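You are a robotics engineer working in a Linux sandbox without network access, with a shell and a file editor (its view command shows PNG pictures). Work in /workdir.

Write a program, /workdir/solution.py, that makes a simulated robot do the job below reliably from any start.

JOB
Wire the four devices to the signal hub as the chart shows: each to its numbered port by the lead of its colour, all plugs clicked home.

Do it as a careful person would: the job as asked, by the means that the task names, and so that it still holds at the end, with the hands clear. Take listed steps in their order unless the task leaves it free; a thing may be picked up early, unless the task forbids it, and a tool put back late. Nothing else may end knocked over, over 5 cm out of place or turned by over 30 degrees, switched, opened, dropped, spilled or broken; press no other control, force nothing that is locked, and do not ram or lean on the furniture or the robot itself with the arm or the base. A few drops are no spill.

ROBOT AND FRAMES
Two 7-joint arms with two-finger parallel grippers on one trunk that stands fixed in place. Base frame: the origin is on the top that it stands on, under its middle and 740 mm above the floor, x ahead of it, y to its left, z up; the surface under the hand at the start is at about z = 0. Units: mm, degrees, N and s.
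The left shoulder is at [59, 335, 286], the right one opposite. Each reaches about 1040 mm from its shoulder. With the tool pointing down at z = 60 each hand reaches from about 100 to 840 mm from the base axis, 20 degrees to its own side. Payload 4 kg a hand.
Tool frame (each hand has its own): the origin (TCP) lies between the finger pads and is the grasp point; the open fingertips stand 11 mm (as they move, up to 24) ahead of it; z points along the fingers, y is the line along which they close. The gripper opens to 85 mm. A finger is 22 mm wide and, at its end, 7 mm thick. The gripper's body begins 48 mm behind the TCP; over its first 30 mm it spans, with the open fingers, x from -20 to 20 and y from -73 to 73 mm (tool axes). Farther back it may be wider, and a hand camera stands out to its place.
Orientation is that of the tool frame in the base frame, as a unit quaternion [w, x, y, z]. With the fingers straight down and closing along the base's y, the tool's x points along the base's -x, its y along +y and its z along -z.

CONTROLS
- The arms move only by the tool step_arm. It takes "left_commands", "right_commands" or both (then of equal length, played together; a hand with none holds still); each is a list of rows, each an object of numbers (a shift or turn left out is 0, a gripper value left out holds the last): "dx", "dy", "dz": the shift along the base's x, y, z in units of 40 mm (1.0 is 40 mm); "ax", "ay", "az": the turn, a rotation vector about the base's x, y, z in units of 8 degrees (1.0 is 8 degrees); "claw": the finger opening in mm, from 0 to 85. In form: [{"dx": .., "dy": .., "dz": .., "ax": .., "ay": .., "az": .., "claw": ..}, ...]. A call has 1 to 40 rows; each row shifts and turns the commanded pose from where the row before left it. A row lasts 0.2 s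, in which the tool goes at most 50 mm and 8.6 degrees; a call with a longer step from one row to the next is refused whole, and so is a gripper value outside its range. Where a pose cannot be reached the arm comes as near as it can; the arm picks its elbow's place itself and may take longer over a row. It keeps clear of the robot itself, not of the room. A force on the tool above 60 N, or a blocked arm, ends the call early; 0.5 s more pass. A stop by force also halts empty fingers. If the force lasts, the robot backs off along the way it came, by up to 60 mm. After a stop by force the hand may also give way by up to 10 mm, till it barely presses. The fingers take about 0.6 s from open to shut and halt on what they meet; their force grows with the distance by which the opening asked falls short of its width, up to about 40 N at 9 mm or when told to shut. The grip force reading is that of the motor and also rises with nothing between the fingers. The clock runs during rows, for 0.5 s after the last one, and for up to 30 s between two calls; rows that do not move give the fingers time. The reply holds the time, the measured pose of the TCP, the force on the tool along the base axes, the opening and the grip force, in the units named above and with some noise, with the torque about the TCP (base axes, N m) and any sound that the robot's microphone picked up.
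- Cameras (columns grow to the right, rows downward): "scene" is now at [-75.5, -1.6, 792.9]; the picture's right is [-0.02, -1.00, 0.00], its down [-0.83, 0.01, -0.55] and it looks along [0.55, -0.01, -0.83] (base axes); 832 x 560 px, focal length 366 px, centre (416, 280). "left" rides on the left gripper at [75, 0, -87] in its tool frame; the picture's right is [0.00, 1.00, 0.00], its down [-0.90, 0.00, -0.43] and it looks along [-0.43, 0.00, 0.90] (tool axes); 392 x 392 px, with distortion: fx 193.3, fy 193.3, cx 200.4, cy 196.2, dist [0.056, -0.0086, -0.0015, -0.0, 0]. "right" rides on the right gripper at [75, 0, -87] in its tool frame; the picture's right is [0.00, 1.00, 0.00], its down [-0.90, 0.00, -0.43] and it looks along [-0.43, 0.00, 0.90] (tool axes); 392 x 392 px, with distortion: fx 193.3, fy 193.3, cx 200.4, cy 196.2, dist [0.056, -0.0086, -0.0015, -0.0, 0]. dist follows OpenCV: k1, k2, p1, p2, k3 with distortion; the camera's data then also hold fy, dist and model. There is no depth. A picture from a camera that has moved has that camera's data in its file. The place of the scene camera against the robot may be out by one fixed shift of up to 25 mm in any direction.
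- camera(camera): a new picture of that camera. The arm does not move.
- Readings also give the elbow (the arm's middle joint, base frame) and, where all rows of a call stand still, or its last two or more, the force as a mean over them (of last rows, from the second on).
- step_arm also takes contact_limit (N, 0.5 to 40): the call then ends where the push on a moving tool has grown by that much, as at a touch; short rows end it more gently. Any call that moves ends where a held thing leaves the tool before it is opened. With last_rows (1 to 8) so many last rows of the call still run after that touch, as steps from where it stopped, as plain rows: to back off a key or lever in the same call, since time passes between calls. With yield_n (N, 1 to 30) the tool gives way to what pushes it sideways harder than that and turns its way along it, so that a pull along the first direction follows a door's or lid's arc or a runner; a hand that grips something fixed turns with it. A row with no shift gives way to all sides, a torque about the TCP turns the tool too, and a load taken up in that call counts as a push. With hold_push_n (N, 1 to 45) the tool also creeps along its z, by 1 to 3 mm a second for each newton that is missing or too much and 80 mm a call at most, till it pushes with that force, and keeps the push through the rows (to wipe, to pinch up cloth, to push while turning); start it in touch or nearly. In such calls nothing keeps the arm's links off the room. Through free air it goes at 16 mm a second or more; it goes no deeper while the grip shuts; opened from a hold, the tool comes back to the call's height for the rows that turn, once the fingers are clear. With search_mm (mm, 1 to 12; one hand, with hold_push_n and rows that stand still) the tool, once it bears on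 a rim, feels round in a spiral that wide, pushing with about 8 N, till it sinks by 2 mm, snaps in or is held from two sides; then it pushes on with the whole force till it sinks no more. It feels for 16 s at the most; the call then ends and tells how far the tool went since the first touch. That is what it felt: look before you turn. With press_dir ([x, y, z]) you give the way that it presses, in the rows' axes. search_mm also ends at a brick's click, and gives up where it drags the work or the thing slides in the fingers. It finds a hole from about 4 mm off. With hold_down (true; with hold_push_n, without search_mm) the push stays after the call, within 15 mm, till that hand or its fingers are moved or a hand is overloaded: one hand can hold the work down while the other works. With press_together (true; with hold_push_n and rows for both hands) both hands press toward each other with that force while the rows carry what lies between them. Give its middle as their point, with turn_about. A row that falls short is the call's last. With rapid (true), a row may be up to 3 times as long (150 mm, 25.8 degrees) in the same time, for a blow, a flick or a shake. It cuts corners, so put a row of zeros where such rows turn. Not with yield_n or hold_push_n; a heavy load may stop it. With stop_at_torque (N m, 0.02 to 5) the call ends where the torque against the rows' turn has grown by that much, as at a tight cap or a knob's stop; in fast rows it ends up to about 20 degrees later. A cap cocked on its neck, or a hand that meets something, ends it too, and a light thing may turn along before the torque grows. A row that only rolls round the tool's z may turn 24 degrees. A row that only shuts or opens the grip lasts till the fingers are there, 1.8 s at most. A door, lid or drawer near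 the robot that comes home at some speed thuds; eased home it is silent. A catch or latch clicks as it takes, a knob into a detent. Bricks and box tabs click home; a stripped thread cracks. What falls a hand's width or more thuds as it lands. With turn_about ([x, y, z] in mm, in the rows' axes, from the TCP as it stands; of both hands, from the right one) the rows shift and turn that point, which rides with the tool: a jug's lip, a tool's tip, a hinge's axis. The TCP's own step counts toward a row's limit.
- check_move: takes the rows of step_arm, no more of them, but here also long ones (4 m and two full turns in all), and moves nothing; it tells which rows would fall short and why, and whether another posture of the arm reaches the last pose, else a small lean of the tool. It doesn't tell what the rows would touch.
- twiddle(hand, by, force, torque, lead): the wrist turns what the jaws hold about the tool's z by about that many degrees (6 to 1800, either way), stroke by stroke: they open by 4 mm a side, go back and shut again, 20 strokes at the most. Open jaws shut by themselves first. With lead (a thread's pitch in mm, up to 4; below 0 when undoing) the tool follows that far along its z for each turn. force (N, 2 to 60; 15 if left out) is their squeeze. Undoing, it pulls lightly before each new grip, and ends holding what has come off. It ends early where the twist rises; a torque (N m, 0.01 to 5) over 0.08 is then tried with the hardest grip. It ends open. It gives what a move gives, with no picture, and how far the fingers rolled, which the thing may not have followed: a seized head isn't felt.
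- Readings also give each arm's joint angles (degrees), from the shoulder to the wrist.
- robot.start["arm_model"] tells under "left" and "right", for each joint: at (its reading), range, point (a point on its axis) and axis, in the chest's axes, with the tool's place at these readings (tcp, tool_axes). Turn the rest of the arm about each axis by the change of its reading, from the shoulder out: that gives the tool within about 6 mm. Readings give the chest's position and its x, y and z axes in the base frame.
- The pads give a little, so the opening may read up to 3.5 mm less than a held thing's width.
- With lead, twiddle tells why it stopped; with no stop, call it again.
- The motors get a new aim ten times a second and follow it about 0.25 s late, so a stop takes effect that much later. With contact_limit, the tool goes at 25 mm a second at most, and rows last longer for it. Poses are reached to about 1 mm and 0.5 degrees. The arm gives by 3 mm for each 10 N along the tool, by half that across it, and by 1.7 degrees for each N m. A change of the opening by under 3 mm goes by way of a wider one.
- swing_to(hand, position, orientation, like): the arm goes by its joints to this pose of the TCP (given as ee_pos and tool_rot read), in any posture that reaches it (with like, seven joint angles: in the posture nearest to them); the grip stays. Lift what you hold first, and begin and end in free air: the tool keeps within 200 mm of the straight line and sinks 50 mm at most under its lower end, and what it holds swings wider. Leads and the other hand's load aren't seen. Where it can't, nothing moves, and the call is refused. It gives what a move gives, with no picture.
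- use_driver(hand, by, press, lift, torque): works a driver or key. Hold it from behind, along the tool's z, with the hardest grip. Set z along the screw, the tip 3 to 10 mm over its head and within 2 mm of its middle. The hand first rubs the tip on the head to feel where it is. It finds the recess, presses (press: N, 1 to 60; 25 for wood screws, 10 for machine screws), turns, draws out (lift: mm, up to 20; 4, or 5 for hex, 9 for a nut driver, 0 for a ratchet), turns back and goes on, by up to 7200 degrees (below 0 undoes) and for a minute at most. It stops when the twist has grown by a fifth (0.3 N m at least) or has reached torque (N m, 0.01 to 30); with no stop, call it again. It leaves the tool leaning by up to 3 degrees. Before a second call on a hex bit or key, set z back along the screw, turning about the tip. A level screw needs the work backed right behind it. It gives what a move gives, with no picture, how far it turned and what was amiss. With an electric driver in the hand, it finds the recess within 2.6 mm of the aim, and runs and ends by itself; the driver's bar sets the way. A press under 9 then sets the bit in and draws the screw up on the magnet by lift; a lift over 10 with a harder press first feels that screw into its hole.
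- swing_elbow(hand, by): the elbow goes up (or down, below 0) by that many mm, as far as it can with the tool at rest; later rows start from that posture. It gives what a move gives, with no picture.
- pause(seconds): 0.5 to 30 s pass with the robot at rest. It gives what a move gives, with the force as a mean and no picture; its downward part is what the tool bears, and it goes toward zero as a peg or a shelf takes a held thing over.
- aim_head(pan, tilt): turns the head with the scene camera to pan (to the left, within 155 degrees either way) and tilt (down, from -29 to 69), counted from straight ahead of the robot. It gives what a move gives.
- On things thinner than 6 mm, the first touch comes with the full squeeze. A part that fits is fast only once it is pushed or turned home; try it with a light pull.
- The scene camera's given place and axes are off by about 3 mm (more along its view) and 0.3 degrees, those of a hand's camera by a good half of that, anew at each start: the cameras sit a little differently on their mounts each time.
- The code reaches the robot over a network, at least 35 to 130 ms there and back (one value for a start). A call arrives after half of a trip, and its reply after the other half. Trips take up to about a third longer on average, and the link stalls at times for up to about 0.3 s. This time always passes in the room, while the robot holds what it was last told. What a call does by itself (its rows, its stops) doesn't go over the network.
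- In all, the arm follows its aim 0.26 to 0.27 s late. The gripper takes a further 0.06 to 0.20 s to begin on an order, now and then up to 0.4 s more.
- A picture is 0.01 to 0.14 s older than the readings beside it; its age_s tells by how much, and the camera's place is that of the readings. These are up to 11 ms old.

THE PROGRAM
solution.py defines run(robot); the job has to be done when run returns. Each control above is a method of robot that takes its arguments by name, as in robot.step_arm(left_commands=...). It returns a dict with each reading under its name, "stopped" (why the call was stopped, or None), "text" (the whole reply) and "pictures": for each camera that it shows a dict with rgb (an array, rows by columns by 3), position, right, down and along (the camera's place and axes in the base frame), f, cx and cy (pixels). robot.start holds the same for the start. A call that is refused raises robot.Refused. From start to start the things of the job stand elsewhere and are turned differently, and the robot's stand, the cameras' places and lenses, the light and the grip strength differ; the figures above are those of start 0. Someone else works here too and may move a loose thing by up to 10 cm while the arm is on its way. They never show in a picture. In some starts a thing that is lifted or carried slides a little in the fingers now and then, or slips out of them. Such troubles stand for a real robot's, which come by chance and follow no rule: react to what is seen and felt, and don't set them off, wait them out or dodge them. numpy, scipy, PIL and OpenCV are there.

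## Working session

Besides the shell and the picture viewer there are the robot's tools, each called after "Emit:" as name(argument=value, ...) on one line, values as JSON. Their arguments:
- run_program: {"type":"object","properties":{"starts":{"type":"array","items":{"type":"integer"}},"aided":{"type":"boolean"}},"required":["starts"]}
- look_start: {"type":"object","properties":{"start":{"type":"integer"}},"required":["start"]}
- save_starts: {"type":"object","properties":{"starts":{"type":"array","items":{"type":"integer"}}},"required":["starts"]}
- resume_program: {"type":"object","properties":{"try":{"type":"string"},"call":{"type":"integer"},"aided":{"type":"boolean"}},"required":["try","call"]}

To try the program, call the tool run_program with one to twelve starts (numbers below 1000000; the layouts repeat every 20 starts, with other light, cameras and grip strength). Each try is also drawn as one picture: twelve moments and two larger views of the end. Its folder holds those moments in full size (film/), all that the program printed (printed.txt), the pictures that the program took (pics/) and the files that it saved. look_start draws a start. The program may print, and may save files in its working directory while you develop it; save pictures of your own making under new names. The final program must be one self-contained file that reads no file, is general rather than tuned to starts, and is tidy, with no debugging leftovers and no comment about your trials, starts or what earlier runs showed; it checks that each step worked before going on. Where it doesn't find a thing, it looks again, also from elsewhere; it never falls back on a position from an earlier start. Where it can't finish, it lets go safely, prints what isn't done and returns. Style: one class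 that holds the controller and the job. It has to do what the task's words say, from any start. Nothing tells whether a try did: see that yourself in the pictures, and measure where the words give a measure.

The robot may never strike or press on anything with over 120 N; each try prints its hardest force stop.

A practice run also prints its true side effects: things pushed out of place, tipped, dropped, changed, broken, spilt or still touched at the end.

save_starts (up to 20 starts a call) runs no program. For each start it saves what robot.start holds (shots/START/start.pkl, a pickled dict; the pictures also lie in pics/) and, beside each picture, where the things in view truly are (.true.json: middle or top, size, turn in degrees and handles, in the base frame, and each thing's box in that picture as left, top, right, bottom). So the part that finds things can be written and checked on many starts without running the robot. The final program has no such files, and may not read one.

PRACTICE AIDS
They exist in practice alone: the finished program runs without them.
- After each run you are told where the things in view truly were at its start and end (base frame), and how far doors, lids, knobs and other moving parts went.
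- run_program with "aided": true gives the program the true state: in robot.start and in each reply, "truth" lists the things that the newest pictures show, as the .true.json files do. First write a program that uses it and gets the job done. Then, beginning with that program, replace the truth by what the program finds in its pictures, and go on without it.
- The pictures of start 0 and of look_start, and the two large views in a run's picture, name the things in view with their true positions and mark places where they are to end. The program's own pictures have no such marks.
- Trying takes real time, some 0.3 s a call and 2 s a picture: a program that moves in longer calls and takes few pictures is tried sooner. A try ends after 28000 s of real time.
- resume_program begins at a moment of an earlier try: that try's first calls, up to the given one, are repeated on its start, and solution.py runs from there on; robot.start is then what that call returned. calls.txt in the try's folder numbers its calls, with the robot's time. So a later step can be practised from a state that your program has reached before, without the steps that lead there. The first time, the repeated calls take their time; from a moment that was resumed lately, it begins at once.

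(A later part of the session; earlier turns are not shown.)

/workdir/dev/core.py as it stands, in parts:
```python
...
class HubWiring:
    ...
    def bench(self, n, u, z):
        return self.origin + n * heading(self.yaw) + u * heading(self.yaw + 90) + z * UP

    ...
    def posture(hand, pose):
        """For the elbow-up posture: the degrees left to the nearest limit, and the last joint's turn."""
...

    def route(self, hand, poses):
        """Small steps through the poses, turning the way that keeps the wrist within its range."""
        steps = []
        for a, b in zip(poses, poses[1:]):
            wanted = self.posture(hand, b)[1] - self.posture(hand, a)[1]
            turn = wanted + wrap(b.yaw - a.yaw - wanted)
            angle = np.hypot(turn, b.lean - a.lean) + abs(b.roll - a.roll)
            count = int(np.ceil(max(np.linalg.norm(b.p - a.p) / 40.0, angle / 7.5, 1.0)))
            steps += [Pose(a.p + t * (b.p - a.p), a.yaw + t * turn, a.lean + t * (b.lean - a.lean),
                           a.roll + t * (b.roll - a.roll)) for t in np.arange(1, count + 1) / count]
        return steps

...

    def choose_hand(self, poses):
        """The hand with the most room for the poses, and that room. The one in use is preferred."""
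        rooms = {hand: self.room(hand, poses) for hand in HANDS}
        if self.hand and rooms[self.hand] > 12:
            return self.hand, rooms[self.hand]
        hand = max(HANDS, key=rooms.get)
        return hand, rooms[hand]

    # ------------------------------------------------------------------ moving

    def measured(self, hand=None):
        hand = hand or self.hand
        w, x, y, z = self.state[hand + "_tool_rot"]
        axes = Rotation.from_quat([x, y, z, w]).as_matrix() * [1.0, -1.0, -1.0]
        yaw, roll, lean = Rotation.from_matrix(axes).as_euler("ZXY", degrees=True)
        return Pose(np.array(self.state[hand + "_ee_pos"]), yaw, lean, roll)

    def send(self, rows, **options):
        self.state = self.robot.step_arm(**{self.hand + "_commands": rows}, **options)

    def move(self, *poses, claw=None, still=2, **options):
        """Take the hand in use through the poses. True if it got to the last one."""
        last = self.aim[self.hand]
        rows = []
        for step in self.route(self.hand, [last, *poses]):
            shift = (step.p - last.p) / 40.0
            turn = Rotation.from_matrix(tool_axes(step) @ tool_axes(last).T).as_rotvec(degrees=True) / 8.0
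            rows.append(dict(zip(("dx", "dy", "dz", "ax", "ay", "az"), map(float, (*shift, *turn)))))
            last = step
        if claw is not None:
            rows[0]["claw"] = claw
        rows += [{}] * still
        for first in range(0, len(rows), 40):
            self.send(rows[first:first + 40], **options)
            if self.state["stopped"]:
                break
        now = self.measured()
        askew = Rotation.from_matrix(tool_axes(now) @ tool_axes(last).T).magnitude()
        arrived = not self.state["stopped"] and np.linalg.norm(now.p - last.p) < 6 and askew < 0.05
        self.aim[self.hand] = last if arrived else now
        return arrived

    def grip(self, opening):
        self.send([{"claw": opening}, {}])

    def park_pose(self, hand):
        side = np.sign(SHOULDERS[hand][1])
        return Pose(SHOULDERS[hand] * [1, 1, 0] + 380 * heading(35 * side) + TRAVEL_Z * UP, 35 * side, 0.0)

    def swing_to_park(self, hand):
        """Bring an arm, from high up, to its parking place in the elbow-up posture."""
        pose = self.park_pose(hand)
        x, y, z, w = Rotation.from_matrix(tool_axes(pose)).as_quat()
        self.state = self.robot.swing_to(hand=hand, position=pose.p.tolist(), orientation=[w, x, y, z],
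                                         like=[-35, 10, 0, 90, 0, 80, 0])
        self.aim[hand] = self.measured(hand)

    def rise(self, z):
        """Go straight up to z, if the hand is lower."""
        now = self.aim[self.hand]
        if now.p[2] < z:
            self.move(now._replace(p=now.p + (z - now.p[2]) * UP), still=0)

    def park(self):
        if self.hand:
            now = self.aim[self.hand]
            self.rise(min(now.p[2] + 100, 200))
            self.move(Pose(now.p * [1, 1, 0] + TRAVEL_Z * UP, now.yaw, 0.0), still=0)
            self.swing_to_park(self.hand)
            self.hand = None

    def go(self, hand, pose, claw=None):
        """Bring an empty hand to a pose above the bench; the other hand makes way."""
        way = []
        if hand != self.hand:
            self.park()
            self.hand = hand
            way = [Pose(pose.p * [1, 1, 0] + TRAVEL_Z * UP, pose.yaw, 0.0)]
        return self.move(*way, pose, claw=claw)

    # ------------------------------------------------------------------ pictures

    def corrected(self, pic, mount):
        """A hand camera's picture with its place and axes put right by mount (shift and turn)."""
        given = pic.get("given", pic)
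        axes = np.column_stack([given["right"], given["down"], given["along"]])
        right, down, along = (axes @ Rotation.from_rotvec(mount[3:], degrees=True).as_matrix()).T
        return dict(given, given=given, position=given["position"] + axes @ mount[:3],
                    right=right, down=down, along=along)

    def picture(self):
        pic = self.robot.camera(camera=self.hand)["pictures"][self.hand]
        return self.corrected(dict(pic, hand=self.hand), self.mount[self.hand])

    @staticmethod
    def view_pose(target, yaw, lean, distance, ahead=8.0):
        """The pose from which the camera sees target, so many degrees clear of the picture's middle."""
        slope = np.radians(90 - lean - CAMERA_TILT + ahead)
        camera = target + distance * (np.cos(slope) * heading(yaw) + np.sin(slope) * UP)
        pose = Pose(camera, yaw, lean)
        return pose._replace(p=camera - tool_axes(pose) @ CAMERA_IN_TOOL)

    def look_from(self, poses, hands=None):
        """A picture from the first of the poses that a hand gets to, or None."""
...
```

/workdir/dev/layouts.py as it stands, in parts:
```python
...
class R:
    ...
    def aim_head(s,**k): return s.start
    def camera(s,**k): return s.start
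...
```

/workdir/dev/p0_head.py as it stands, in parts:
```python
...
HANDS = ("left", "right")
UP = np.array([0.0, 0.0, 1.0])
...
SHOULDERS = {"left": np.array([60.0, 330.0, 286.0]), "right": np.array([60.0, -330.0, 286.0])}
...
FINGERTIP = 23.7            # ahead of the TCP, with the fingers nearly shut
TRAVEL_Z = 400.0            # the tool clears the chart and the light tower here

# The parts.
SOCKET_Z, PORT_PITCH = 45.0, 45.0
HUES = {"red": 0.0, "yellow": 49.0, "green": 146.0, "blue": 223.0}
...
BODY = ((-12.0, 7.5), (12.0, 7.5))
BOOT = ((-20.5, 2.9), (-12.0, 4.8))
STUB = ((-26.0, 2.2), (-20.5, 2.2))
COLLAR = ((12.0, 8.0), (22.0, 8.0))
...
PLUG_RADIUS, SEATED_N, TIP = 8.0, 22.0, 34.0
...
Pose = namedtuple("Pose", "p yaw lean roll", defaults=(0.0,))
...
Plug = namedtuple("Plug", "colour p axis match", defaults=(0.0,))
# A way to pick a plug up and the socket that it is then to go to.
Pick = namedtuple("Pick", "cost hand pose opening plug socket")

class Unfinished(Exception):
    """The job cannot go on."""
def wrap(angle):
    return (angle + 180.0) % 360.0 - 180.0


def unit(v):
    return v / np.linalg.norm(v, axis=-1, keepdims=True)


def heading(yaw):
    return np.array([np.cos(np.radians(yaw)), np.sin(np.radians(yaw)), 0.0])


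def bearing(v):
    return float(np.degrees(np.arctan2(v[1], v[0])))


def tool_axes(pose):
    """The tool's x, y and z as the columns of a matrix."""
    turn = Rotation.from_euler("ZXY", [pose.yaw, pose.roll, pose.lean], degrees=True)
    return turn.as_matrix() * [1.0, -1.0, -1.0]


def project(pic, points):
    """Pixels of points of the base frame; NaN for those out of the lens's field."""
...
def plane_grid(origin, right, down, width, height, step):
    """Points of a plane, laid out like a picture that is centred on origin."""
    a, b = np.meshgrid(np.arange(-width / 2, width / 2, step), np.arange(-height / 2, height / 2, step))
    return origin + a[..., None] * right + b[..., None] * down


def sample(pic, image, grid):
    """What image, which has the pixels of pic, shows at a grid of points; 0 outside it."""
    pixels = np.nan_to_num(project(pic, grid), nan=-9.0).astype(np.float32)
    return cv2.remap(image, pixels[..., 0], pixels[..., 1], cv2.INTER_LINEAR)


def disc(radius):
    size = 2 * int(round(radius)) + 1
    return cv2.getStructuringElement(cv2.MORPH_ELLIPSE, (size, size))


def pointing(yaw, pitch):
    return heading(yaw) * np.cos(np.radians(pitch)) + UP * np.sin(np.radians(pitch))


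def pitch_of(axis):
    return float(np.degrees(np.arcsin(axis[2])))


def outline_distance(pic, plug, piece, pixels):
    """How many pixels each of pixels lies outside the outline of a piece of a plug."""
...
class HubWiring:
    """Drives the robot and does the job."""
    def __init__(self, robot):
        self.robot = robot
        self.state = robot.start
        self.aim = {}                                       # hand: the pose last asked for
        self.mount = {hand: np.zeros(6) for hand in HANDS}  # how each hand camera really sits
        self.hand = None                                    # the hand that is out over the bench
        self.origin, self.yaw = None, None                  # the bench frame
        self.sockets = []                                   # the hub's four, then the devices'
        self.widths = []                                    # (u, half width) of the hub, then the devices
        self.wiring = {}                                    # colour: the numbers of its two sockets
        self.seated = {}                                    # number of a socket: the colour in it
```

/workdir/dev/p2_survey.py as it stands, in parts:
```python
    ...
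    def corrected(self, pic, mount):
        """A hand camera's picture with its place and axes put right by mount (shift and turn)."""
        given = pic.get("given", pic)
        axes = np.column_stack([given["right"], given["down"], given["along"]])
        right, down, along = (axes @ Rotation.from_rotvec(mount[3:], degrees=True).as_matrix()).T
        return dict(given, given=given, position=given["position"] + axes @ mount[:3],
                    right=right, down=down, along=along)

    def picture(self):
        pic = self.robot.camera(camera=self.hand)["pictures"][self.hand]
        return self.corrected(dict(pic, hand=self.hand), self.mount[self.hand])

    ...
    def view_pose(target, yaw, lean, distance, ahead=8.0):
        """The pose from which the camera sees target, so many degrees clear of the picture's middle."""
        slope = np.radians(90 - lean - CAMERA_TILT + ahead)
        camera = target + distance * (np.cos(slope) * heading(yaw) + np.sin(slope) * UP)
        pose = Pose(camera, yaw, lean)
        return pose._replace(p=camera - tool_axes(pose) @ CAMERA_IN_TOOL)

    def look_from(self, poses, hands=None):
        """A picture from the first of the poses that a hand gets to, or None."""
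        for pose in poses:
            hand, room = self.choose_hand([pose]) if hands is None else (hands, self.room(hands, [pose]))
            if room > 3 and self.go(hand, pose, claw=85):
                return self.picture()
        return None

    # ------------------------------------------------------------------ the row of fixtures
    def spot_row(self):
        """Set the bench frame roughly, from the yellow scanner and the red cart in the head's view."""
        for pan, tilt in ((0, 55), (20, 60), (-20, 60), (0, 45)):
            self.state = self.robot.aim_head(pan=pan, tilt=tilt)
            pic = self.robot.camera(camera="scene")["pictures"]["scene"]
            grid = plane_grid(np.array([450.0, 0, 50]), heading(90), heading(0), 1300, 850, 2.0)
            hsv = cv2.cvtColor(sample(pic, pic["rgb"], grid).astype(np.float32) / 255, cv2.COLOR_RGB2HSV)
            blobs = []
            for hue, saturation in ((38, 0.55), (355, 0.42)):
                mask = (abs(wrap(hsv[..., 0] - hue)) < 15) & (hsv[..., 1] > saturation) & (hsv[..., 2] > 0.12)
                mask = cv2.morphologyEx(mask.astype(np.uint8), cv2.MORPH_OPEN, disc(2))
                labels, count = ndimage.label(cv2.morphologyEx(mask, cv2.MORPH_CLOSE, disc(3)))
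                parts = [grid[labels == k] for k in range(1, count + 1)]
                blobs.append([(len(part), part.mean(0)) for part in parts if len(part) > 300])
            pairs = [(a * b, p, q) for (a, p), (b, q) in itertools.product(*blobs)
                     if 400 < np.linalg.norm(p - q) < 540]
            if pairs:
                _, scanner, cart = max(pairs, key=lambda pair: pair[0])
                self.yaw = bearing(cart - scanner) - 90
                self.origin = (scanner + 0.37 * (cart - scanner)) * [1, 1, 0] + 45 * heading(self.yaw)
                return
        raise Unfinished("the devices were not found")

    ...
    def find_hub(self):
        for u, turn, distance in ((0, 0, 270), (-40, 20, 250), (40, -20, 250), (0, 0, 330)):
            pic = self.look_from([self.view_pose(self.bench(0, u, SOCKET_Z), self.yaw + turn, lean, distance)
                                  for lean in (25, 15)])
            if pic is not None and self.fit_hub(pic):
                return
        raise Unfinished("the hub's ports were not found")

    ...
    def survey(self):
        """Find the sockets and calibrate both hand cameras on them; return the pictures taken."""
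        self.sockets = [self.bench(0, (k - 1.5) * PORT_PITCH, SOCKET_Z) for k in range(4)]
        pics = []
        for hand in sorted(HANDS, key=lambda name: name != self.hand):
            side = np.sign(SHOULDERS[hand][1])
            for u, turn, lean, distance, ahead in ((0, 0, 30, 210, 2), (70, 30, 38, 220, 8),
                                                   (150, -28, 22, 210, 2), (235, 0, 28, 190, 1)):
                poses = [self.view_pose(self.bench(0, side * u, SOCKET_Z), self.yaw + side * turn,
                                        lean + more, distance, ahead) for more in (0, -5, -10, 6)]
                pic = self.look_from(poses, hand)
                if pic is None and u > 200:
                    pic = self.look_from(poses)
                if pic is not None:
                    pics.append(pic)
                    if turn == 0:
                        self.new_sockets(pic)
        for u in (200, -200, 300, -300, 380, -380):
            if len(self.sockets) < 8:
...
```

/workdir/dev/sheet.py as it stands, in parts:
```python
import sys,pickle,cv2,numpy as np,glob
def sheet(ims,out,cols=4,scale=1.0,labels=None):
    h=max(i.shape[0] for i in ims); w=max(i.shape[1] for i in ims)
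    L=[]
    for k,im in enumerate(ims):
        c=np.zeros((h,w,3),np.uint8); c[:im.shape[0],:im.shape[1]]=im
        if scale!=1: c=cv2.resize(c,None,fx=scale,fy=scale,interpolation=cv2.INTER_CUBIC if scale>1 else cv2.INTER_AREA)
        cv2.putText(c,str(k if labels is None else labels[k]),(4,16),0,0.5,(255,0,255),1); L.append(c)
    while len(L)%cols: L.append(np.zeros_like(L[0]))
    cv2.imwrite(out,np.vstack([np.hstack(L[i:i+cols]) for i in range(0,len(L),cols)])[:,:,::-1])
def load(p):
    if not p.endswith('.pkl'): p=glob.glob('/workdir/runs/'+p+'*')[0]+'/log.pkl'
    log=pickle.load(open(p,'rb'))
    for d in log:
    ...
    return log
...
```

```bash
cd /workdir && mkdir -p dev/old && cp dev/p*.py dev/old/ && python3 - <<'E'
import re
s=open('dev/p0_head.py').read()
s=s.replace('''TRAVEL_Z = 400.0            # the tool clears the chart and the light tower here
''','''TRAVEL_Z = 400.0            # the tool clears the chart and the light tower here
CARRY_Z = 95.0              # a carried plug clears the wired leads here
''')
s=s.replace('''# A way to pick a plug up and the socket that it is then to go to.
Pick = namedtuple("Pick", "cost hand pose opening plug socket")''','''# A way to pick a plug up, and where it is then to be: in a socket or, with none, on the table.
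Pick = namedtuple("Pick", "cost hand pose opening plug goal socket")''')
s=s.replace('''        self.aim = {}                                       # hand: the pose last asked for
''','')
s=s.replace('''        self.seated = {}                                    # number of a socket: the colour in it
''','''        self.seated = {}                                    # number of a socket: the colour in it
        self.sounds = ""                                    # what was heard since it was last cleared
        self.misses = []                                    # plugs as they lay when a pick failed
''')
open('dev/p0_head.py','w').write(s)

s=open('dev/p1_motion.py').read()
i=s.index('    # ------------------------------------------------------------------ moving')
s=s[:i]+'''    # ------------------------------------------------------------------ moving

    def call(self, control, **arguments):
        reply = getattr(self.robot, control)(**arguments)
        self.sounds += f" {reply.get('heard') or ''}"
        if control != "camera":
            self.state = reply
        return reply

    def measured(self):
        w, x, y, z = self.state[self.hand + "_tool_rot"]
        axes = Rotation.from_quat([x, y, z, w]).as_matrix() * [1.0, -1.0, -1.0]
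        yaw, roll, lean = Rotation.from_matrix(axes).as_euler("ZXY", degrees=True)
        return Pose(np.array(self.state[self.hand + "_ee_pos"]), yaw, lean, roll)

    def gap(self):
        return self.state[self.hand + "_finger_gap"]

    def send(self, rows, **options):
        self.call("step_arm", **{self.hand + "_commands": rows}, **options)

    def off(self, pose):
        """How far the hand is from a pose; a degree counts as a millimetre."""
        now = self.measured()
        askew = Rotation.from_matrix(tool_axes(now) @ tool_axes(pose).T).magnitude()
        return max(np.linalg.norm(now.p - pose.p), np.degrees(askew))

    def move(self, *poses, claw=None, stride=40.0, **options):
        """Take the hand in use through the poses. True if it got to the last one."""
        last = self.measured()
        rows = []
        for step in self.route(self.hand, [last, *poses], stride):
            shift = (step.p - last.p) / 40.0
            turn = Rotation.from_matrix(tool_axes(step) @ tool_axes(last).T).as_rotvec(degrees=True) / 8.0
            rows.append(dict(zip(("dx", "dy", "dz", "ax", "ay", "az"), map(float, (*shift, *turn)))))
            last = step
        if claw is not None:
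            rows[0]["claw"] = claw
        rows.append({})
        for first in range(0, len(rows), 40):
            self.send(rows[first:first + 40], **options)
            if self.state["stopped"]:
                return False
        return self.off(last) < 7

    def settle(self, pose):
        """Take up what is left of the way to a pose that the hand has nearly reached."""
        for _ in range(2):
            if self.off(pose) > 0.8:
                self.move(pose, stride=10)

    def grip(self, opening):
        self.send([{"claw": opening}, {}])

    @staticmethod
    def raised(pose, z):
        return pose._replace(p=pose.p + max(z - pose.p[2], 0) * UP)

    @staticmethod
    def backed_off(pose, distance):
        return pose._replace(p=pose.p - distance * tool_axes(pose)[:, 2])

    def park(self):
        """Bring the hand in use up and aside, in the elbow-up posture."""
        if not self.hand:
            return
        now = self.measured()
        if now.p[2] < TRAVEL_Z - 10:
            self.move(self.raised(now, min(now.p[2] + 100, 200)),
                      self.raised(now, TRAVEL_Z)._replace(lean=0.0, roll=0.0))
        yaw = 35 * np.sign(SHOULDERS[self.hand][1])
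        place = SHOULDERS[self.hand] * [1, 1, 0] + 380 * heading(yaw) + TRAVEL_Z * UP
        x, y, z, w = Rotation.from_matrix(tool_axes(Pose(place, yaw, 0.0))).as_quat()
        self.call("swing_to", hand=self.hand, position=place.tolist(), orientation=[w, x, y, z],
                  like=[-35, 10, 0, 90, 0, 80, 0])
        self.hand = None

    def go(self, hand, pose, claw):
        """Bring an empty hand to a pose above the bench; the other hand makes way."""
        way = []
        if hand != self.hand:
            self.park()
            self.hand = hand
            way = [self.raised(pose, TRAVEL_Z)._replace(lean=0.0, roll=0.0)]
        elif self.widths and self.swept_clearance(hand, [self.measured(), pose], 85) < 8:
            way = [self.raised(self.measured(), 270), self.raised(pose, 270)]
        return self.move(*way, pose, claw=claw)
'''
s=s.replace('def route(self, hand, poses):','def route(self, hand, poses, stride=40.0):').replace('np.linalg.norm(b.p - a.p) / 40.0, angle','np.linalg.norm(b.p - a.p) / stride, angle')
s=s.replace('if self.hand and rooms[self.hand] > 12:','if self.hand and rooms[self.hand] > 8:')
open('dev/p1_motion.py','w').write(s)

s=open('dev/p2_survey.py').read()
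s=s.replace('self.robot.camera(camera=self.hand)','self.call("camera", camera=self.hand)')
s=s.replace('self.state = self.robot.aim_head(pan=pan, tilt=tilt)','self.call("aim_head", pan=pan, tilt=tilt)')
s=s.replace('self.robot.camera(camera="scene")','self.call("camera", camera="scene")')
s=s.replace('''    def look_from(self, poses, hands=None):
        """A picture from the first of the poses that a hand gets to, or None."""
        for pose in poses:
            hand, room = self.choose_hand([pose]) if hands is None else (hands, self.room(hands, [pose]))
            if room > 3 and self.go(hand, pose, claw=85):
                return self.picture()
        return None
''','''    def look_from(self, poses, hands=HANDS):
        """A picture from the first of the poses that a hand gets to, or None. The hand in use goes first."""
        for hand in sorted(hands, key=lambda name: name != self.hand):
            for pose in poses:
                if self.room(hand, [pose]) > 5 and self.go(hand, pose, claw=85):
                    return self.picture()
        return None
''').replace('self.look_from(poses, hand)','self.look_from(poses, [hand])')
open('dev/p2_survey.py','w').write(s)
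s=open('dev/p1_motion.py').read()
i=s.index('    def choose_hand'); j=s.index('    # ------------------------------------------------------------------ moving')
open('dev/p1_motion.py','w').write(s[:i]+s[j:])
E
cat > dev/p4_plugs.py <<'E'

    # ------------------------------------------------------------------ finding plugs

    def analyse(self, pic, close_up=False):
        """The picture with how much each pixel has each lead's colour, and with the pixels that count.

        The fixtures, two of which have a lead's colour, don't count, except behind a plug in the hand.
        """
        rgb = pic["rgb"].astype(np.float32) + 1.0
        patch = plane_grid(self.bench(130, 0, 0), heading(self.yaw + 90), heading(self.yaw), 900, 240, 6.0)
        table = sample(pic, rgb, patch).reshape(-1, 3)
        table = table[(table.min(1) > 50) & (table.min(1) > 0.6 * table.max(1))]
        white = np.median(table, 0) if len(table) > 30 else np.array([162.0, 150.0, 132.0])
        hue, saturation, value = cv2.split(cv2.cvtColor(rgb / white.astype(np.float32), cv2.COLOR_RGB2HSV))
        pale, dark = (0.3, 0.04) if close_up else (0.15, 0.14)
        strength = np.clip((saturation - pale) / 0.33, 0, 1) * np.clip((value - dark) / (0.6 * dark), 0, 1)
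        colours = {name: strength * np.clip((30 - abs(wrap(hue - own))) / 8, 0, 1) for name, own in HUES.items()}
        hidden = np.zeros(hue.shape, np.uint8)
        for u, half in [] if close_up else self.widths:
            corners = project(pic, np.array([self.bench(n, u + side * (half + 1), z) for n in (0.5, -30, -70)
                                             for side in (-1, 0, 1) for z in (0, 40, 84)]))
            corners = corners[~np.isnan(corners[:, 0])]
            if len(corners) > 2:
                cv2.fillConvexPoly(hidden, cv2.convexHull(np.round(corners).astype(np.int32)), 1)
        return dict(pic, colours=colours, open=((hidden == 0) & (value > 1.15 * dark)).astype(np.float32))

    @staticmethod
    def fit_plug(pics, plug, moves, spreads):
        """Shift and turn a plug till its outline fits the pictures.

        moves gives the plug for a vector of numbers, and spreads the size that each is likely to have.
        """
        views = []
        for pic in pics:
            centre = project(pic, plug.p)
            scale = pic["f"] / max((plug.p - pic["position"]) @ pic["along"], 40.0)
            if not (0 < centre[0] < 392 and 0 < centre[1] < 392):
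                continue
            low, high = np.clip([centre - 35 * scale, centre + 35 * scale], 0, 391).astype(int)
            pixels = np.mgrid[low[0]:high[0] + 1, low[1]:high[1] + 1].reshape(2, -1).T
            near = np.min([outline_distance(pic, plug, piece, pixels) for piece in (BODY, BOOT, COLLAR)], 0)
            pixels = pixels[near < 5 * scale + 1.5]
            at = (pixels[:, 1], pixels[:, 0])
            others = np.max([image[at] for name, image in pic["colours"].items() if name != plug.colour], 0)
            if pic["open"][at].mean() > 0.45:
                views.append((pic, pixels, pic["colours"][plug.colour][at],
                              pic["open"][at] * (1 - 0.8 * others), scale))
        if not views:
            return plug._replace(match=0.0)

        def drawn(pic, pixels, trial, bleed):
            def cover(*pieces):
                distance = np.min([outline_distance(pic, trial, piece, pixels) for piece in pieces], 0)
                return np.clip(0.5 + (bleed - distance) / 1.8, 0, 1)
            if (pic["position"] - trial.p) @ trial.axis > BODY[1][0]:
                return np.minimum(cover(BODY, BOOT, STUB), np.clip(1 + bleed / 0.9 - cover(COLLAR), 0, 1))
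            return cover(BODY, BOOT, STUB)

        def misfit(values):
            trial = moves(values[:-1])
            return np.concatenate([(drawn(pic, pixels, trial, values[-1]) - seen) * weight * 2.5 / max(scale, 1.0)
                                   for pic, pixels, seen, weight, scale in views] + [values / spreads])

        def slopes(values):
            here = misfit(values)
            return np.column_stack([(misfit(values + 0.15 * one) - here) / 0.15 for one in np.eye(len(values))])

        spreads = np.append(spreads, 2.0)   # the last number is how far the colour bleeds past the outline
        values = least_squares(misfit, np.zeros(len(spreads)), slopes, x_scale=spreads, max_nfev=12, xtol=3e-3).x
        plug = moves(values[:-1])
        shared = either = 0.0
        for pic, pixels, seen, weight, _ in views:
            model = drawn(pic, pixels, plug, np.clip(values[-1], -0.7, 1.0))
            shared += (np.minimum(model, seen) * weight).sum()
            either += (np.maximum(model, seen) * weight).sum() + 0.3 * (model * (1 - weight)).sum()
        return plug._replace(match=shared / max(either, 1.0))

    def fit_level(self, pics, plug):
        """Fit a plug's place and heading; its height and pitch stay."""
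        def moves(v):
            return plug._replace(p=plug.p + [v[0], v[1], 0],
                                 axis=pointing(bearing(plug.axis) + v[2], pitch_of(plug.axis)))
        return self.fit_plug(pics, plug, moves, [8.0, 8.0, 25.0])

    def fit_free(self, pics, plug):
        def moves(v):
            return plug._replace(p=plug.p + v[:3],
                                 axis=pointing(bearing(plug.axis) + v[3], pitch_of(plug.axis) + v[4]))
        return self.fit_plug(pics, plug, moves, [8.0, 8.0, 4.0, 25.0, 8.0])

    def fit_held(self, held):
        """Look where the plug sits between the pads: it may have slid along them or tipped."""
        pic, pose = self.analyse(self.picture(), close_up=True), self.measured()
        across = np.cross([0.0, 1.0, 0.0], held.axis)

        def moves(v):
            trial = held._replace(p=held.p + v[0] * held.axis + v[1] * across + [0, v[2], 0],
                                  axis=pointing(180 + v[4], pitch_of(held.axis) + v[3]))
            return self.in_base(trial, pose)
        return self.in_tool(self.fit_plug([pic], self.in_base(held, pose), moves, [3.0, 0.7, 1.0, 3.0, 1.0]), pose)

    @staticmethod
    def guess_plugs(pic, colour, middle):
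        """The likeliest ways in which a plug may lie about middle."""
        image = pic["colours"][colour] * pic["open"]
        yaws = np.arange(0, 360, 10)
        # Along the axis the body, the boot and the cable have the colour; beside and ahead there is none.
        probes = np.array([(-9, 0, 1), (9, 0, 1), (-9, 5, 0.5), (-9, -5, 0.5), (9, 5, 0.5), (9, -5, 0.5),
                           (-16, 0, 1), (-20, 0, 1), (-25, 0, 0.7), (19, 0, -1), (25, 0, -1),
                           (0, 13, -0.4), (0, -13, -0.4), (-20, 9, -0.4), (-20, -9, -0.4)])
        shifts = plane_grid(np.array([1.0, 1, 0]), heading(0), heading(90), 10, 10, 2.0).reshape(-1, 3)
        scores = np.array([sample(pic, image, middle + shifts[:, None] + probes[:, :1] * heading(yaw)
                                  + probes[:, 1:2] * heading(yaw + 90)) @ probes[:, 2] for yaw in yaws])
        best = scores.max(1)
        first = best.argmax()
        second = np.where(abs(wrap(yaws - yaws[first])) > 60, best, -99).argmax()
        return [Plug(colour, middle + shifts[scores[k].argmax()], heading(yaws[k]))
                for k in (first, second) if best[k] > best[first] - 1.5]

    def thick_spots(self, pic, colour):
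        """Places on the table where a picture shows more of a colour than a cable's width."""
        grid = plane_grid(self.bench(150, 0, PLUG_RADIUS), heading(self.yaw + 90), heading(self.yaw), 1100, 440, 1.0)
        mask = (sample(pic, pic["colours"][colour] * pic["open"], grid) > 0.5).astype(np.uint8)
        mask = cv2.morphologyEx(cv2.morphologyEx(mask, cv2.MORPH_CLOSE, disc(1)), cv2.MORPH_OPEN, disc(5))
        labels, count = ndimage.label(mask)
        parts = [grid[labels == k] for k in range(1, count + 1)]
        spots = [part.mean(0) for part in parts if 90 < len(part) < 1600]
        return [spot for spot in spots if (abs(project(pic, spot) - 196) < 188).all()]

    def fit_loose(self, pics, pic, colour, spot):
        """The plug that pic shows at spot: flat on the table, unless the pictures clearly show it higher."""
        guesses = [self.fit_level([pic], guess) for guess in self.guess_plugs(pic, colour, spot)]
        seen = max(guesses, key=lambda plug: plug.match)
        flat = self.fit_level(pics, seen)
        if flat.match > 0.85 or seen.match < 0.5:
            return flat
        line = seen.p - pic["position"]
        points = seen.p + np.arange(0, 70, 2.0)[:, None, None] * line / line[2]
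        body = points + np.arange(-9, 10, 3.0)[:, None] * seen.axis
        agreement = sum(sample(view, view["colours"][colour] * view["open"], body).mean(1) for view in pics)
        best = np.argmax(ndimage.uniform_filter1d(agreement, 7) - 0.004 * np.arange(len(points)))
        high = self.fit_free(pics, seen._replace(p=points[best, 0]))
        return high if high.match > flat.match + 0.05 and high.p[2] > PLUG_RADIUS else flat

    def loose_plugs(self, pics):
        """The plugs that the pictures show lying loose."""
        plugs = []
        for colour in self.wiring:
            seated = [plug for plug in self.seated_plugs() if plug.colour == colour]
            found = []
            for pic in pics if len(seated) < 2 else []:
                for spot in self.thick_spots(pic, colour):
                    known = seated + [plug for plug in found if plug.match > 0.8]
                    if all(outline_distance(pic, plug, BODY, project(pic, [spot]))[0] > 2 for plug in known):
                        found.append(self.fit_loose(pics, pic, colour, spot))
            kept = []
            for plug in sorted(found, key=lambda plug: -plug.match):
                if plug.match > 0.5 and all(np.linalg.norm(plug.p - other.p) > 13 for other in kept + seated):
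                    kept.append(plug)
            plugs += kept[:2 - len(seated)]
        return plugs

    def look_over_table(self, attempt):
        """Pictures of the whole table from above; each attempt takes them from other places."""
        n, spread, turn = ((120, 130, 0), (70, 190, 20), (170, 80, -20))[attempt % 3]
        side = 1 if self.hand and self.local(self.measured().p)[1] > 0 else -1
        pics = [self.look_from([self.view_pose(self.bench(n, u, 0), self.yaw + turn + more, lean, 290, 10)
                                for more in (0, 25, -25, 45, -45) for lean in (5, -5, 15)])
                for u in (side * spread, -side * spread)]
        return [self.analyse(pic) for pic in pics if pic is not None]
E
cat > dev/p5_plan.py <<'E'

    # ------------------------------------------------------------------ planning a pick

    @staticmethod
    def hand_shape(opening):
        """Points on the outside of a hand and its camera, in the tool frame."""
        half = opening / 2
        sections = [(FINGERTIP, 11, half + 7), (12, 11, half + 8), (0, 11, half + 10), (-12, 12, half + 13),
                    (-19, 14, half + 25), (-26, 14, half + 33), (-40, 14, half + 38), (-55, 20, 61),
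                    (-70, 20, 67), (-85, 20, 56)]
        points = [(a * x, b * y, z) for z, x, y in sections for a in (-1, 0, 1) for b in (-1, -0.7, 0.7, 1)]
        points += [(radius * np.cos(a), radius * np.sin(a), z) for a in np.radians(np.arange(0, 360, 30))
                   for z, radius in ((-80, 38), (-110, 39), (-140, 42), (-170, 47), (-210, 47))]
        points += itertools.product((58, 92), (-17, 17), (-78, -115))
        points += itertools.product((45, 75), (-45, 0, 45), (-150, -180))
        return np.array(points, float)

    def clearance(self, poses, opening, plugs=()):
        """How far the hand, in any of the poses, keeps from the fixtures and from these plugs."""
        shape = self.hand_shape(opening)
        points = np.vstack([shape @ tool_axes(pose).T + pose.p for pose in poses])
        local = self.local(points)
        boxes = [((-80, -self.widths[0][1], 0), (0, self.widths[0][1], 90))]
        for u, half in self.widths[1:]:
            boxes += [((-80, u - half, 0), (0, u + half, 138)), ((-55, u - 23, 0), (-8, u + 23, 225))]
        gaps = []
        for low, high in boxes:
            outside = np.maximum(low - local, local - high)
            gaps.append((np.linalg.norm(np.maximum(outside, 0), axis=1) + np.minimum(outside.max(1), 0)).min())
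        for plug in plugs:
            along = np.clip((points - plug.p) @ plug.axis, -12, 26)
            gaps.append(np.linalg.norm(points - plug.p - along[:, None] * plug.axis, axis=1).min() - PLUG_RADIUS)
        return min(gaps)

    def swept_clearance(self, hand, poses, opening):
        return self.clearance(self.route(hand, poses), opening)

    def in_socket(self, colour, socket):
        return Plug(colour, self.sockets[socket] + SEATED_N * heading(self.yaw), -heading(self.yaw))

    def seated_plugs(self):
        return [self.in_socket(colour, socket) for socket, colour in self.seated.items()]

    @staticmethod
    def in_tool(plug, pose):
        axes = tool_axes(pose)
        return plug._replace(p=(plug.p - pose.p) @ axes, axis=plug.axis @ axes)

    @staticmethod
    def in_base(held, pose):
        axes = tool_axes(pose)
        return held._replace(p=pose.p + axes @ held.p, axis=axes @ held.axis)

    @staticmethod
    def grasp_pose(plug, lean, roll, opening, along):
        """The pose with the plug's axis as deep between the pads as the table allows, and that depth."""
        pose = Pose(plug.p + along * plug.axis, bearing(-plug.axis), lean, roll)
        axes = tool_axes(pose)
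        corner = 11 * abs(axes[2, 0]) + (opening / 2 + 7) * abs(axes[2, 1])
        depth = min((pose.p[2] - 1.3 - corner) / -axes[2, 2], 9.0)
        return pose._replace(p=pose.p - (FINGERTIP - depth) * axes[:, 2]), depth

    @staticmethod
    def holding_at(held, goal, back=0.0, up=0.0):
        """The pose that has the held plug at goal, or so far back along its axis and up from there."""
        pose = Pose(goal.p - back * goal.axis + up * UP, bearing(-goal.axis), pitch_of(held.axis))
        return pose._replace(p=pose.p - tool_axes(pose) @ held.p)

    def carry_way(self, grasp, held, goal, socket):
        """The poses from a grasp to a place in front of the socket or, with none, above goal."""
        back = 0.0 if socket is None else 57.0
        over = self.holding_at(held, goal, back, CARRY_Z - goal.p[2])
        end = self.holding_at(held, goal, 0, 20) if socket is None else self.holding_at(held, goal, 24)
        drawn = self.backed_off(grasp, 30)
        out = 85 + 0.8 * max(abs(wrap(grasp.yaw - self.yaw)) - 90, 0) - self.local(drawn.p)[0]
        lifted = self.raised(drawn._replace(p=drawn.p + max(out, 0) * heading(self.yaw), roll=0.0), over.p[2])
        return [drawn, lifted, over, end]

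    @staticmethod
    def cable_in_way(pics, colour, pose, opening):
        """The largest share of the fingers' way down that cables may take up, at any height."""
        x, y, z = np.meshgrid(np.arange(-11, 12, 2.0), np.linspace(-1, 1, 23) * (opening / 2 + 7),
                              FINGERTIP - np.arange(0, 64, 2.5), indexing="ij")
        points = (np.stack([x, y, z], -1) @ tool_axes(pose).T + pose.p).reshape(-1, z.shape[2], 3)
        beside = (abs(y) > 13).reshape(points.shape[:2]) & (points[..., 2] < 9)
        sights = [sample(pic, pic["open"], points) for pic in pics]
        taken = []
        for name in HUES:
            shares = [np.where(sight > 0.5, sample(pic, pic["colours"][name], points), 1.0)
                      for pic, sight in zip(pics, sights)]
            taken.append(np.min(shares, 0) * (beside if name == colour else 1.0))
        return float((np.max(taken, 0) * (np.max(sights, 0) > 0.5)).mean(0).max())

    def plan_pick(self, plug, goal, socket, others, pics, hands=HANDS):
        """The best way to take a plug to goal, or None."""
        others = others + self.seated_plugs()
        leans = (20, 14, 27, 34, 40) + ((5, -8) if socket is None else ())
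        options = []
        for lean, roll, opening, along in itertools.product(leans, (0, 7, -7, 14, -14), (32, 25), (0, -5, 6)):
            pose, depth = self.grasp_pose(plug, lean, roll, opening, along)
            if depth > 0.5 - 3.0 * np.sin(np.radians(lean)):
                options.append((abs(lean - 20) / 10 + abs(roll) / 6 + (32 - opening) / 14 + abs(along) / 8,
                                pose, opening))
        best = None
        for cost, pose, opening in sorted(options, key=lambda option: option[0]):
            limit = best.cost if best else np.inf
            if cost >= limit:
                break
            gap = self.clearance([self.backed_off(pose, back) for back in (0, 15, 40, 100)], opening, others)
            cost += max(7 - gap, 0) ** 2 / 6
            if gap < 0 or cost >= limit:
                continue
            cost += 25 * self.cable_in_way(pics, plug.colour, pose, opening)
            held = self.in_tool(plug, pose)
            home = self.holding_at(held, goal)
            if cost >= limit or self.clearance([home], 30) < 2:
                continue
            way = [pose, *self.carry_way(pose, held, goal, socket), home]
            for hand in hands:
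                room = self.room(hand, [self.backed_off(pose, 70), *way])
                total = cost + max(14 - room, 0) / 4 + 0.7 * (hand != self.hand)
                if room > 0 and total < limit and self.swept_clearance(hand, way, 16) > 2:
                    best, limit = Pick(total, hand, pose, opening, plug, goal, socket), total
        return best

    def free_spot(self, colour, u, others, pics):
        """A clear place near u where a plug can lie facing the row, within the reach of a hand."""
        spots = []
        for n, aside, turn in itertools.product((95, 125, 70, 160), (0, 15, -15, 35, -35, 70, -70), (0, 30, -30)):
            spot = Plug(colour, self.bench(n, u + aside, PLUG_RADIUS), -heading(self.yaw + turn))
            pose, _ = self.grasp_pose(spot, 20, 0, 32, 0)
            room = max(self.room(hand, [pose]) for hand in HANDS)
            gap = self.clearance([pose], 32, others + self.seated_plugs())
            spots.append((abs(n - 95) / 30 + abs(aside) / 15 + abs(turn) / 20 + max(14 - room, 0) / 3
                          + max(12 - gap, 0) / 2 + 25 * self.cable_in_way(pics, colour, pose, 32), spot))
        return min(spots, key=lambda option: option[0])[1]

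    def covers(self, sockets, u):
        """Whether a lead that is plugged into these sockets may hang over a plug at u."""
        places = [self.local(self.sockets[socket])[1] for socket in sockets]
        return min(places) - 40 < u < max(places) + 40

    def choices(self, plug, others):
        """What may be done with a loose plug: (drawback, socket, None) or (drawback, None, u to lay it at).

        A lead goes into its device first and into the hub last, and no lead is strung over loose plugs.
        """
        device, port = self.wiring[plug.colour]
        device_u, port_u = (self.local(self.sockets[socket])[1] for socket in (device, port))
        toward = np.sign(port_u - device_u)
        socket = port if device in self.seated else device
        strung = [k for k in (device, port) if k == socket or k in self.seated]
        mates = [other for other in others if other.colour == plug.colour]
        strangers = [self.local(other.p)[1] for other in others if other.colour != plug.colour]
        drawback = 8.0 * sum(self.covers(strung, u) for u in strangers)
        if len(strung) == 1:
            crossed = any(np.cross(plug.axis, mate.p - plug.p)[2] * toward > 0 for mate in mates)
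            drawback += 3.0 * crossed + (300 - abs(device_u)) / 30
        pending = [ends for colour, ends in self.wiring.items()
                   if colour != plug.colour and not all(end in self.seated for end in ends)]
        u, lane = self.local(plug.p)[1], device_u + 55 * toward
        in_the_way = any(self.covers(ends, u) for ends in pending)
        if device in self.seated and in_the_way and not any(self.covers(ends, lane) for ends in pending):
            return [(drawback, socket, None), (0.0, None, lane)]
        return [(drawback, socket, None), (drawback + 12.0, None, (u + self.local(self.sockets[socket])[1]) / 2)]

    def next_pick(self, plugs, pics):
        """The best thing to do next with any of the loose plugs, or None."""
        options = []
        for plug in plugs:
            others = [other for other in plugs if other is not plug]
            doubt = 10 * max(0.8 - plug.match, 0) + 4.0 * self.misses_of(plug)
            options += [(drawback + doubt, plug, others, socket, u) for drawback, socket, u in self.choices(plug, others)]
        best = None
        for drawback, plug, others, socket, u in sorted(options, key=lambda option: option[0]):
            if best and drawback >= best.cost:
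                break
            goal = self.free_spot(plug.colour, u, others, pics) if socket is None else self.in_socket(plug.colour, socket)
            pick = self.plan_pick(plug, goal, socket, others, pics)
            dbg('   option', plug.colour, np.round(self.local(plug.p)), socket, u, round(drawback, 1), pick and round(pick.cost, 1))
            if pick and (best is None or pick.cost + drawback < best.cost):
                best = pick._replace(cost=pick.cost + drawback)
        return best

    def misses_of(self, plug):
        return sum(miss.colour == plug.colour and np.linalg.norm(miss.p - plug.p) < 15 for miss in self.misses)
E
cat > dev/p6_job.py <<'E'

    # ------------------------------------------------------------------ handling a plug

    def holding(self):
        return 13.5 < self.gap() < 18.5

    def withdraw(self):
        """Let go and draw the hand back along its fingers, gently at first, in case a cable hangs on it."""
        self.grip(30)
        self.move(self.backed_off(self.measured(), 30), contact_limit=10)
        self.move(self.raised(self.backed_off(self.measured(), 40), 170))

    def pick_up(self, pick, others, pics):
        """Close in on a plug, look again and grasp it. Returns the pick as made and the held plug, or None."""
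        near = self.backed_off(pick.pose, 70)
        if not (self.go(pick.hand, self.raised(near, 170), claw=pick.opening + 14) and self.move(near)):
            return None
        pic = self.analyse(self.picture())
        plug = self.fit_level([pic], self.fit_level([pic], pick.plug))
        dbg('refit', round(plug.match, 2), np.round(plug.p - pick.plug.p, 1), vs_truth(plug, self.robot.truth))
        if plug.match < 0.55 or np.linalg.norm(plug.p - pick.plug.p) > 12:
            return None
        pick = self.plan_pick(plug, pick.goal, pick.socket, others, pics + [pic], [self.hand])
        dbg('replan', pick and pick[:4])
        if pick is None:
            return None
        self.move(self.backed_off(pick.pose, 55), self.backed_off(pick.pose, 28), claw=pick.opening)
        self.settle(self.backed_off(pick.pose, 28))
        self.move(pick.pose, contact_limit=8)
        dbg('arrival', round(self.off(pick.pose), 1))
        if self.off(pick.pose) > 3.5:
            return None
        self.grip(0)
        held = self.in_tool(plug, self.measured())
        held = held._replace(p=held.p * [1, 0, 1], axis=unit(held.axis * [1, 0, 1]))
        return (pick, held) if self.holding() else None

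    def tip_depth(self, held, socket):
        """How deep the held plug's tip is in the socket."""
        plug = self.in_base(held, self.measured())
        return (self.sockets[socket] - plug.p - TIP * plug.axis) @ heading(self.yaw)

    def holds_fast(self):
        """Tug lightly at the plug in the hand."""
        now = self.measured()
        self.move(now._replace(p=now.p + 10 * heading(self.yaw)), stride=3, contact_limit=5)
        return self.holding() and np.linalg.norm(self.measured().p - now.p) < 3

    def plug_in(self, held, goal, socket):
        """Push the held plug home from in front of its socket. True if it clicked and holds."""
        for attempt in range(3):
            seen = self.fit_held(held)
            dbg('held', np.round(held.p, 1), round(pitch_of(held.axis), 1), 'seen', np.round(seen.p, 1), round(pitch_of(seen.axis), 1), round(seen.match, 2), 'truth', held_truth(self, held))
            ready = self.holding_at(held, goal, 18)
            self.move(ready, stride=10)
            self.settle(ready)
            self.move(self.holding_at(held, goal, -8), stride=4, contact_limit=6)
            dbg('touch depth', round(self.tip_depth(held, socket), 1))
            if not self.holding():
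                return False
            if self.tip_depth(held, socket) < 4:
                self.send([{}] * 5, hold_push_n=20, search_mm=6, press_dir=goal.axis.tolist())
                dbg('search', self.state['text'][:600])
            else:
                now = self.measured()
                self.move(now._replace(p=now.p + 12 * goal.axis), stride=3, contact_limit=20)
            dbg('end depth', round(self.tip_depth(held, socket), 1), self.sounds.split())
            if self.holding() and self.holds_fast():
                return True
            self.move(self.holding_at(held, goal, 24), contact_limit=8)
            if not self.holding():
                return False
        return False

    def lay_down(self, held, spot):
        """Lower the held plug onto the table at spot."""
        over = self.holding_at(held, spot, 0, 25)
        self.move(self.raised(over, self.measured().p[2]), over)
        self.move(self.holding_at(held, spot, 0, 1), contact_limit=4)

    def handle(self, pick, others, pics):
        """Carry out a pick. True if the plug got where it was to go."""
        taken = self.pick_up(pick, others, pics)
        if taken is None:
            return False
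        pick, held = taken
        drawn, *way = self.carry_way(pick.pose, held, pick.goal, pick.socket)
        if not self.move(drawn, contact_limit=8):
            if self.holding():
                self.move(pick.pose, contact_limit=4)
            return False
        arrived = self.move(*way)
        if not self.holding():
            return False
        if pick.socket is None:
            self.lay_down(held, pick.goal)
            return arrived
        if arrived and self.plug_in(held, pick.goal, pick.socket):
            self.seated[pick.socket] = held.colour
            return True
        if self.holding():
            self.lay_down(held, self.free_spot(held.colour, self.local(self.measured().p)[1], others, pics))
        return False

    def wire(self):
        attempt = 0
        for _ in range(30):
            if len(self.seated) == 8:
                return
            pics = self.look_over_table(attempt)
            plugs = self.loose_plugs(pics)
            for p in plugs: dbg('  plug', p.colour, np.round(self.local(p.p)), round(wrap(bearing(p.axis) - self.yaw)), round(pitch_of(p.axis)), round(p.match, 2), vs_truth(p, self.robot.truths))
            pick = self.next_pick(plugs, pics)
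            if pick is None:
                attempt += 1
                if attempt > 3:
                    raise Unfinished("no plug can be picked up")
                continue
            attempt = 0
            dbg('PICK', pick.plug.colour, np.round(self.local(pick.plug.p)), 'to', pick.socket, np.round(self.local(pick.goal.p)), round(pick.cost, 1), pick.hand, pick.pose.lean, pick.pose.roll, pick.opening)
            self.sounds = ""
            if not self.handle(pick, [plug for plug in plugs if plug is not pick.plug], pics):
                dbg('MISS')
                self.misses.append(pick.plug)
            self.withdraw()
E
cat > dev/harness.py <<'E'


import pickle, traceback, time
_dbg=open('dbg.txt','w')
def dbg(*a):
    print(*a,file=_dbg); _dbg.flush()
class Logged:
    def __init__(s, robot):
        s._r = robot; s.log = []; s.start = robot.start; s.Refused = robot.Refused; s.last = robot.start; s.truth = robot.start.get('truth'); s.n = 0; s.job=None; s.truths=[]; s.t0=time.time(); s.c0=time.process_time()
    def __getattr__(s, name):
        f = getattr(s._r, name)
        def call(**kw):
            import sys
            r = f(**kw); s.n += 1
            names=[]; fr=sys._getframe(1)
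            while fr and len(names)<4:
                if fr.f_code.co_name in ('run','wire'): break
                if fr.f_code.co_name not in ('picture','send','call','<listcomp>','move','look_from'): names.append(fr.f_code.co_name)
                fr=fr.f_back
            who = '/'.join(names)
            if 'truth' in r:
                if name=='camera': s.truths=(r['truth'] or [])+(s.truth or [])
                s.truth = r['truth']
            if name == 'camera':
                d = dict(r['pictures'][kw['camera']]); d['cam'] = d['hand'] = kw['camera']; d['tag'] = who; d['truth'] = r.get('truth'); d['call']=s.n
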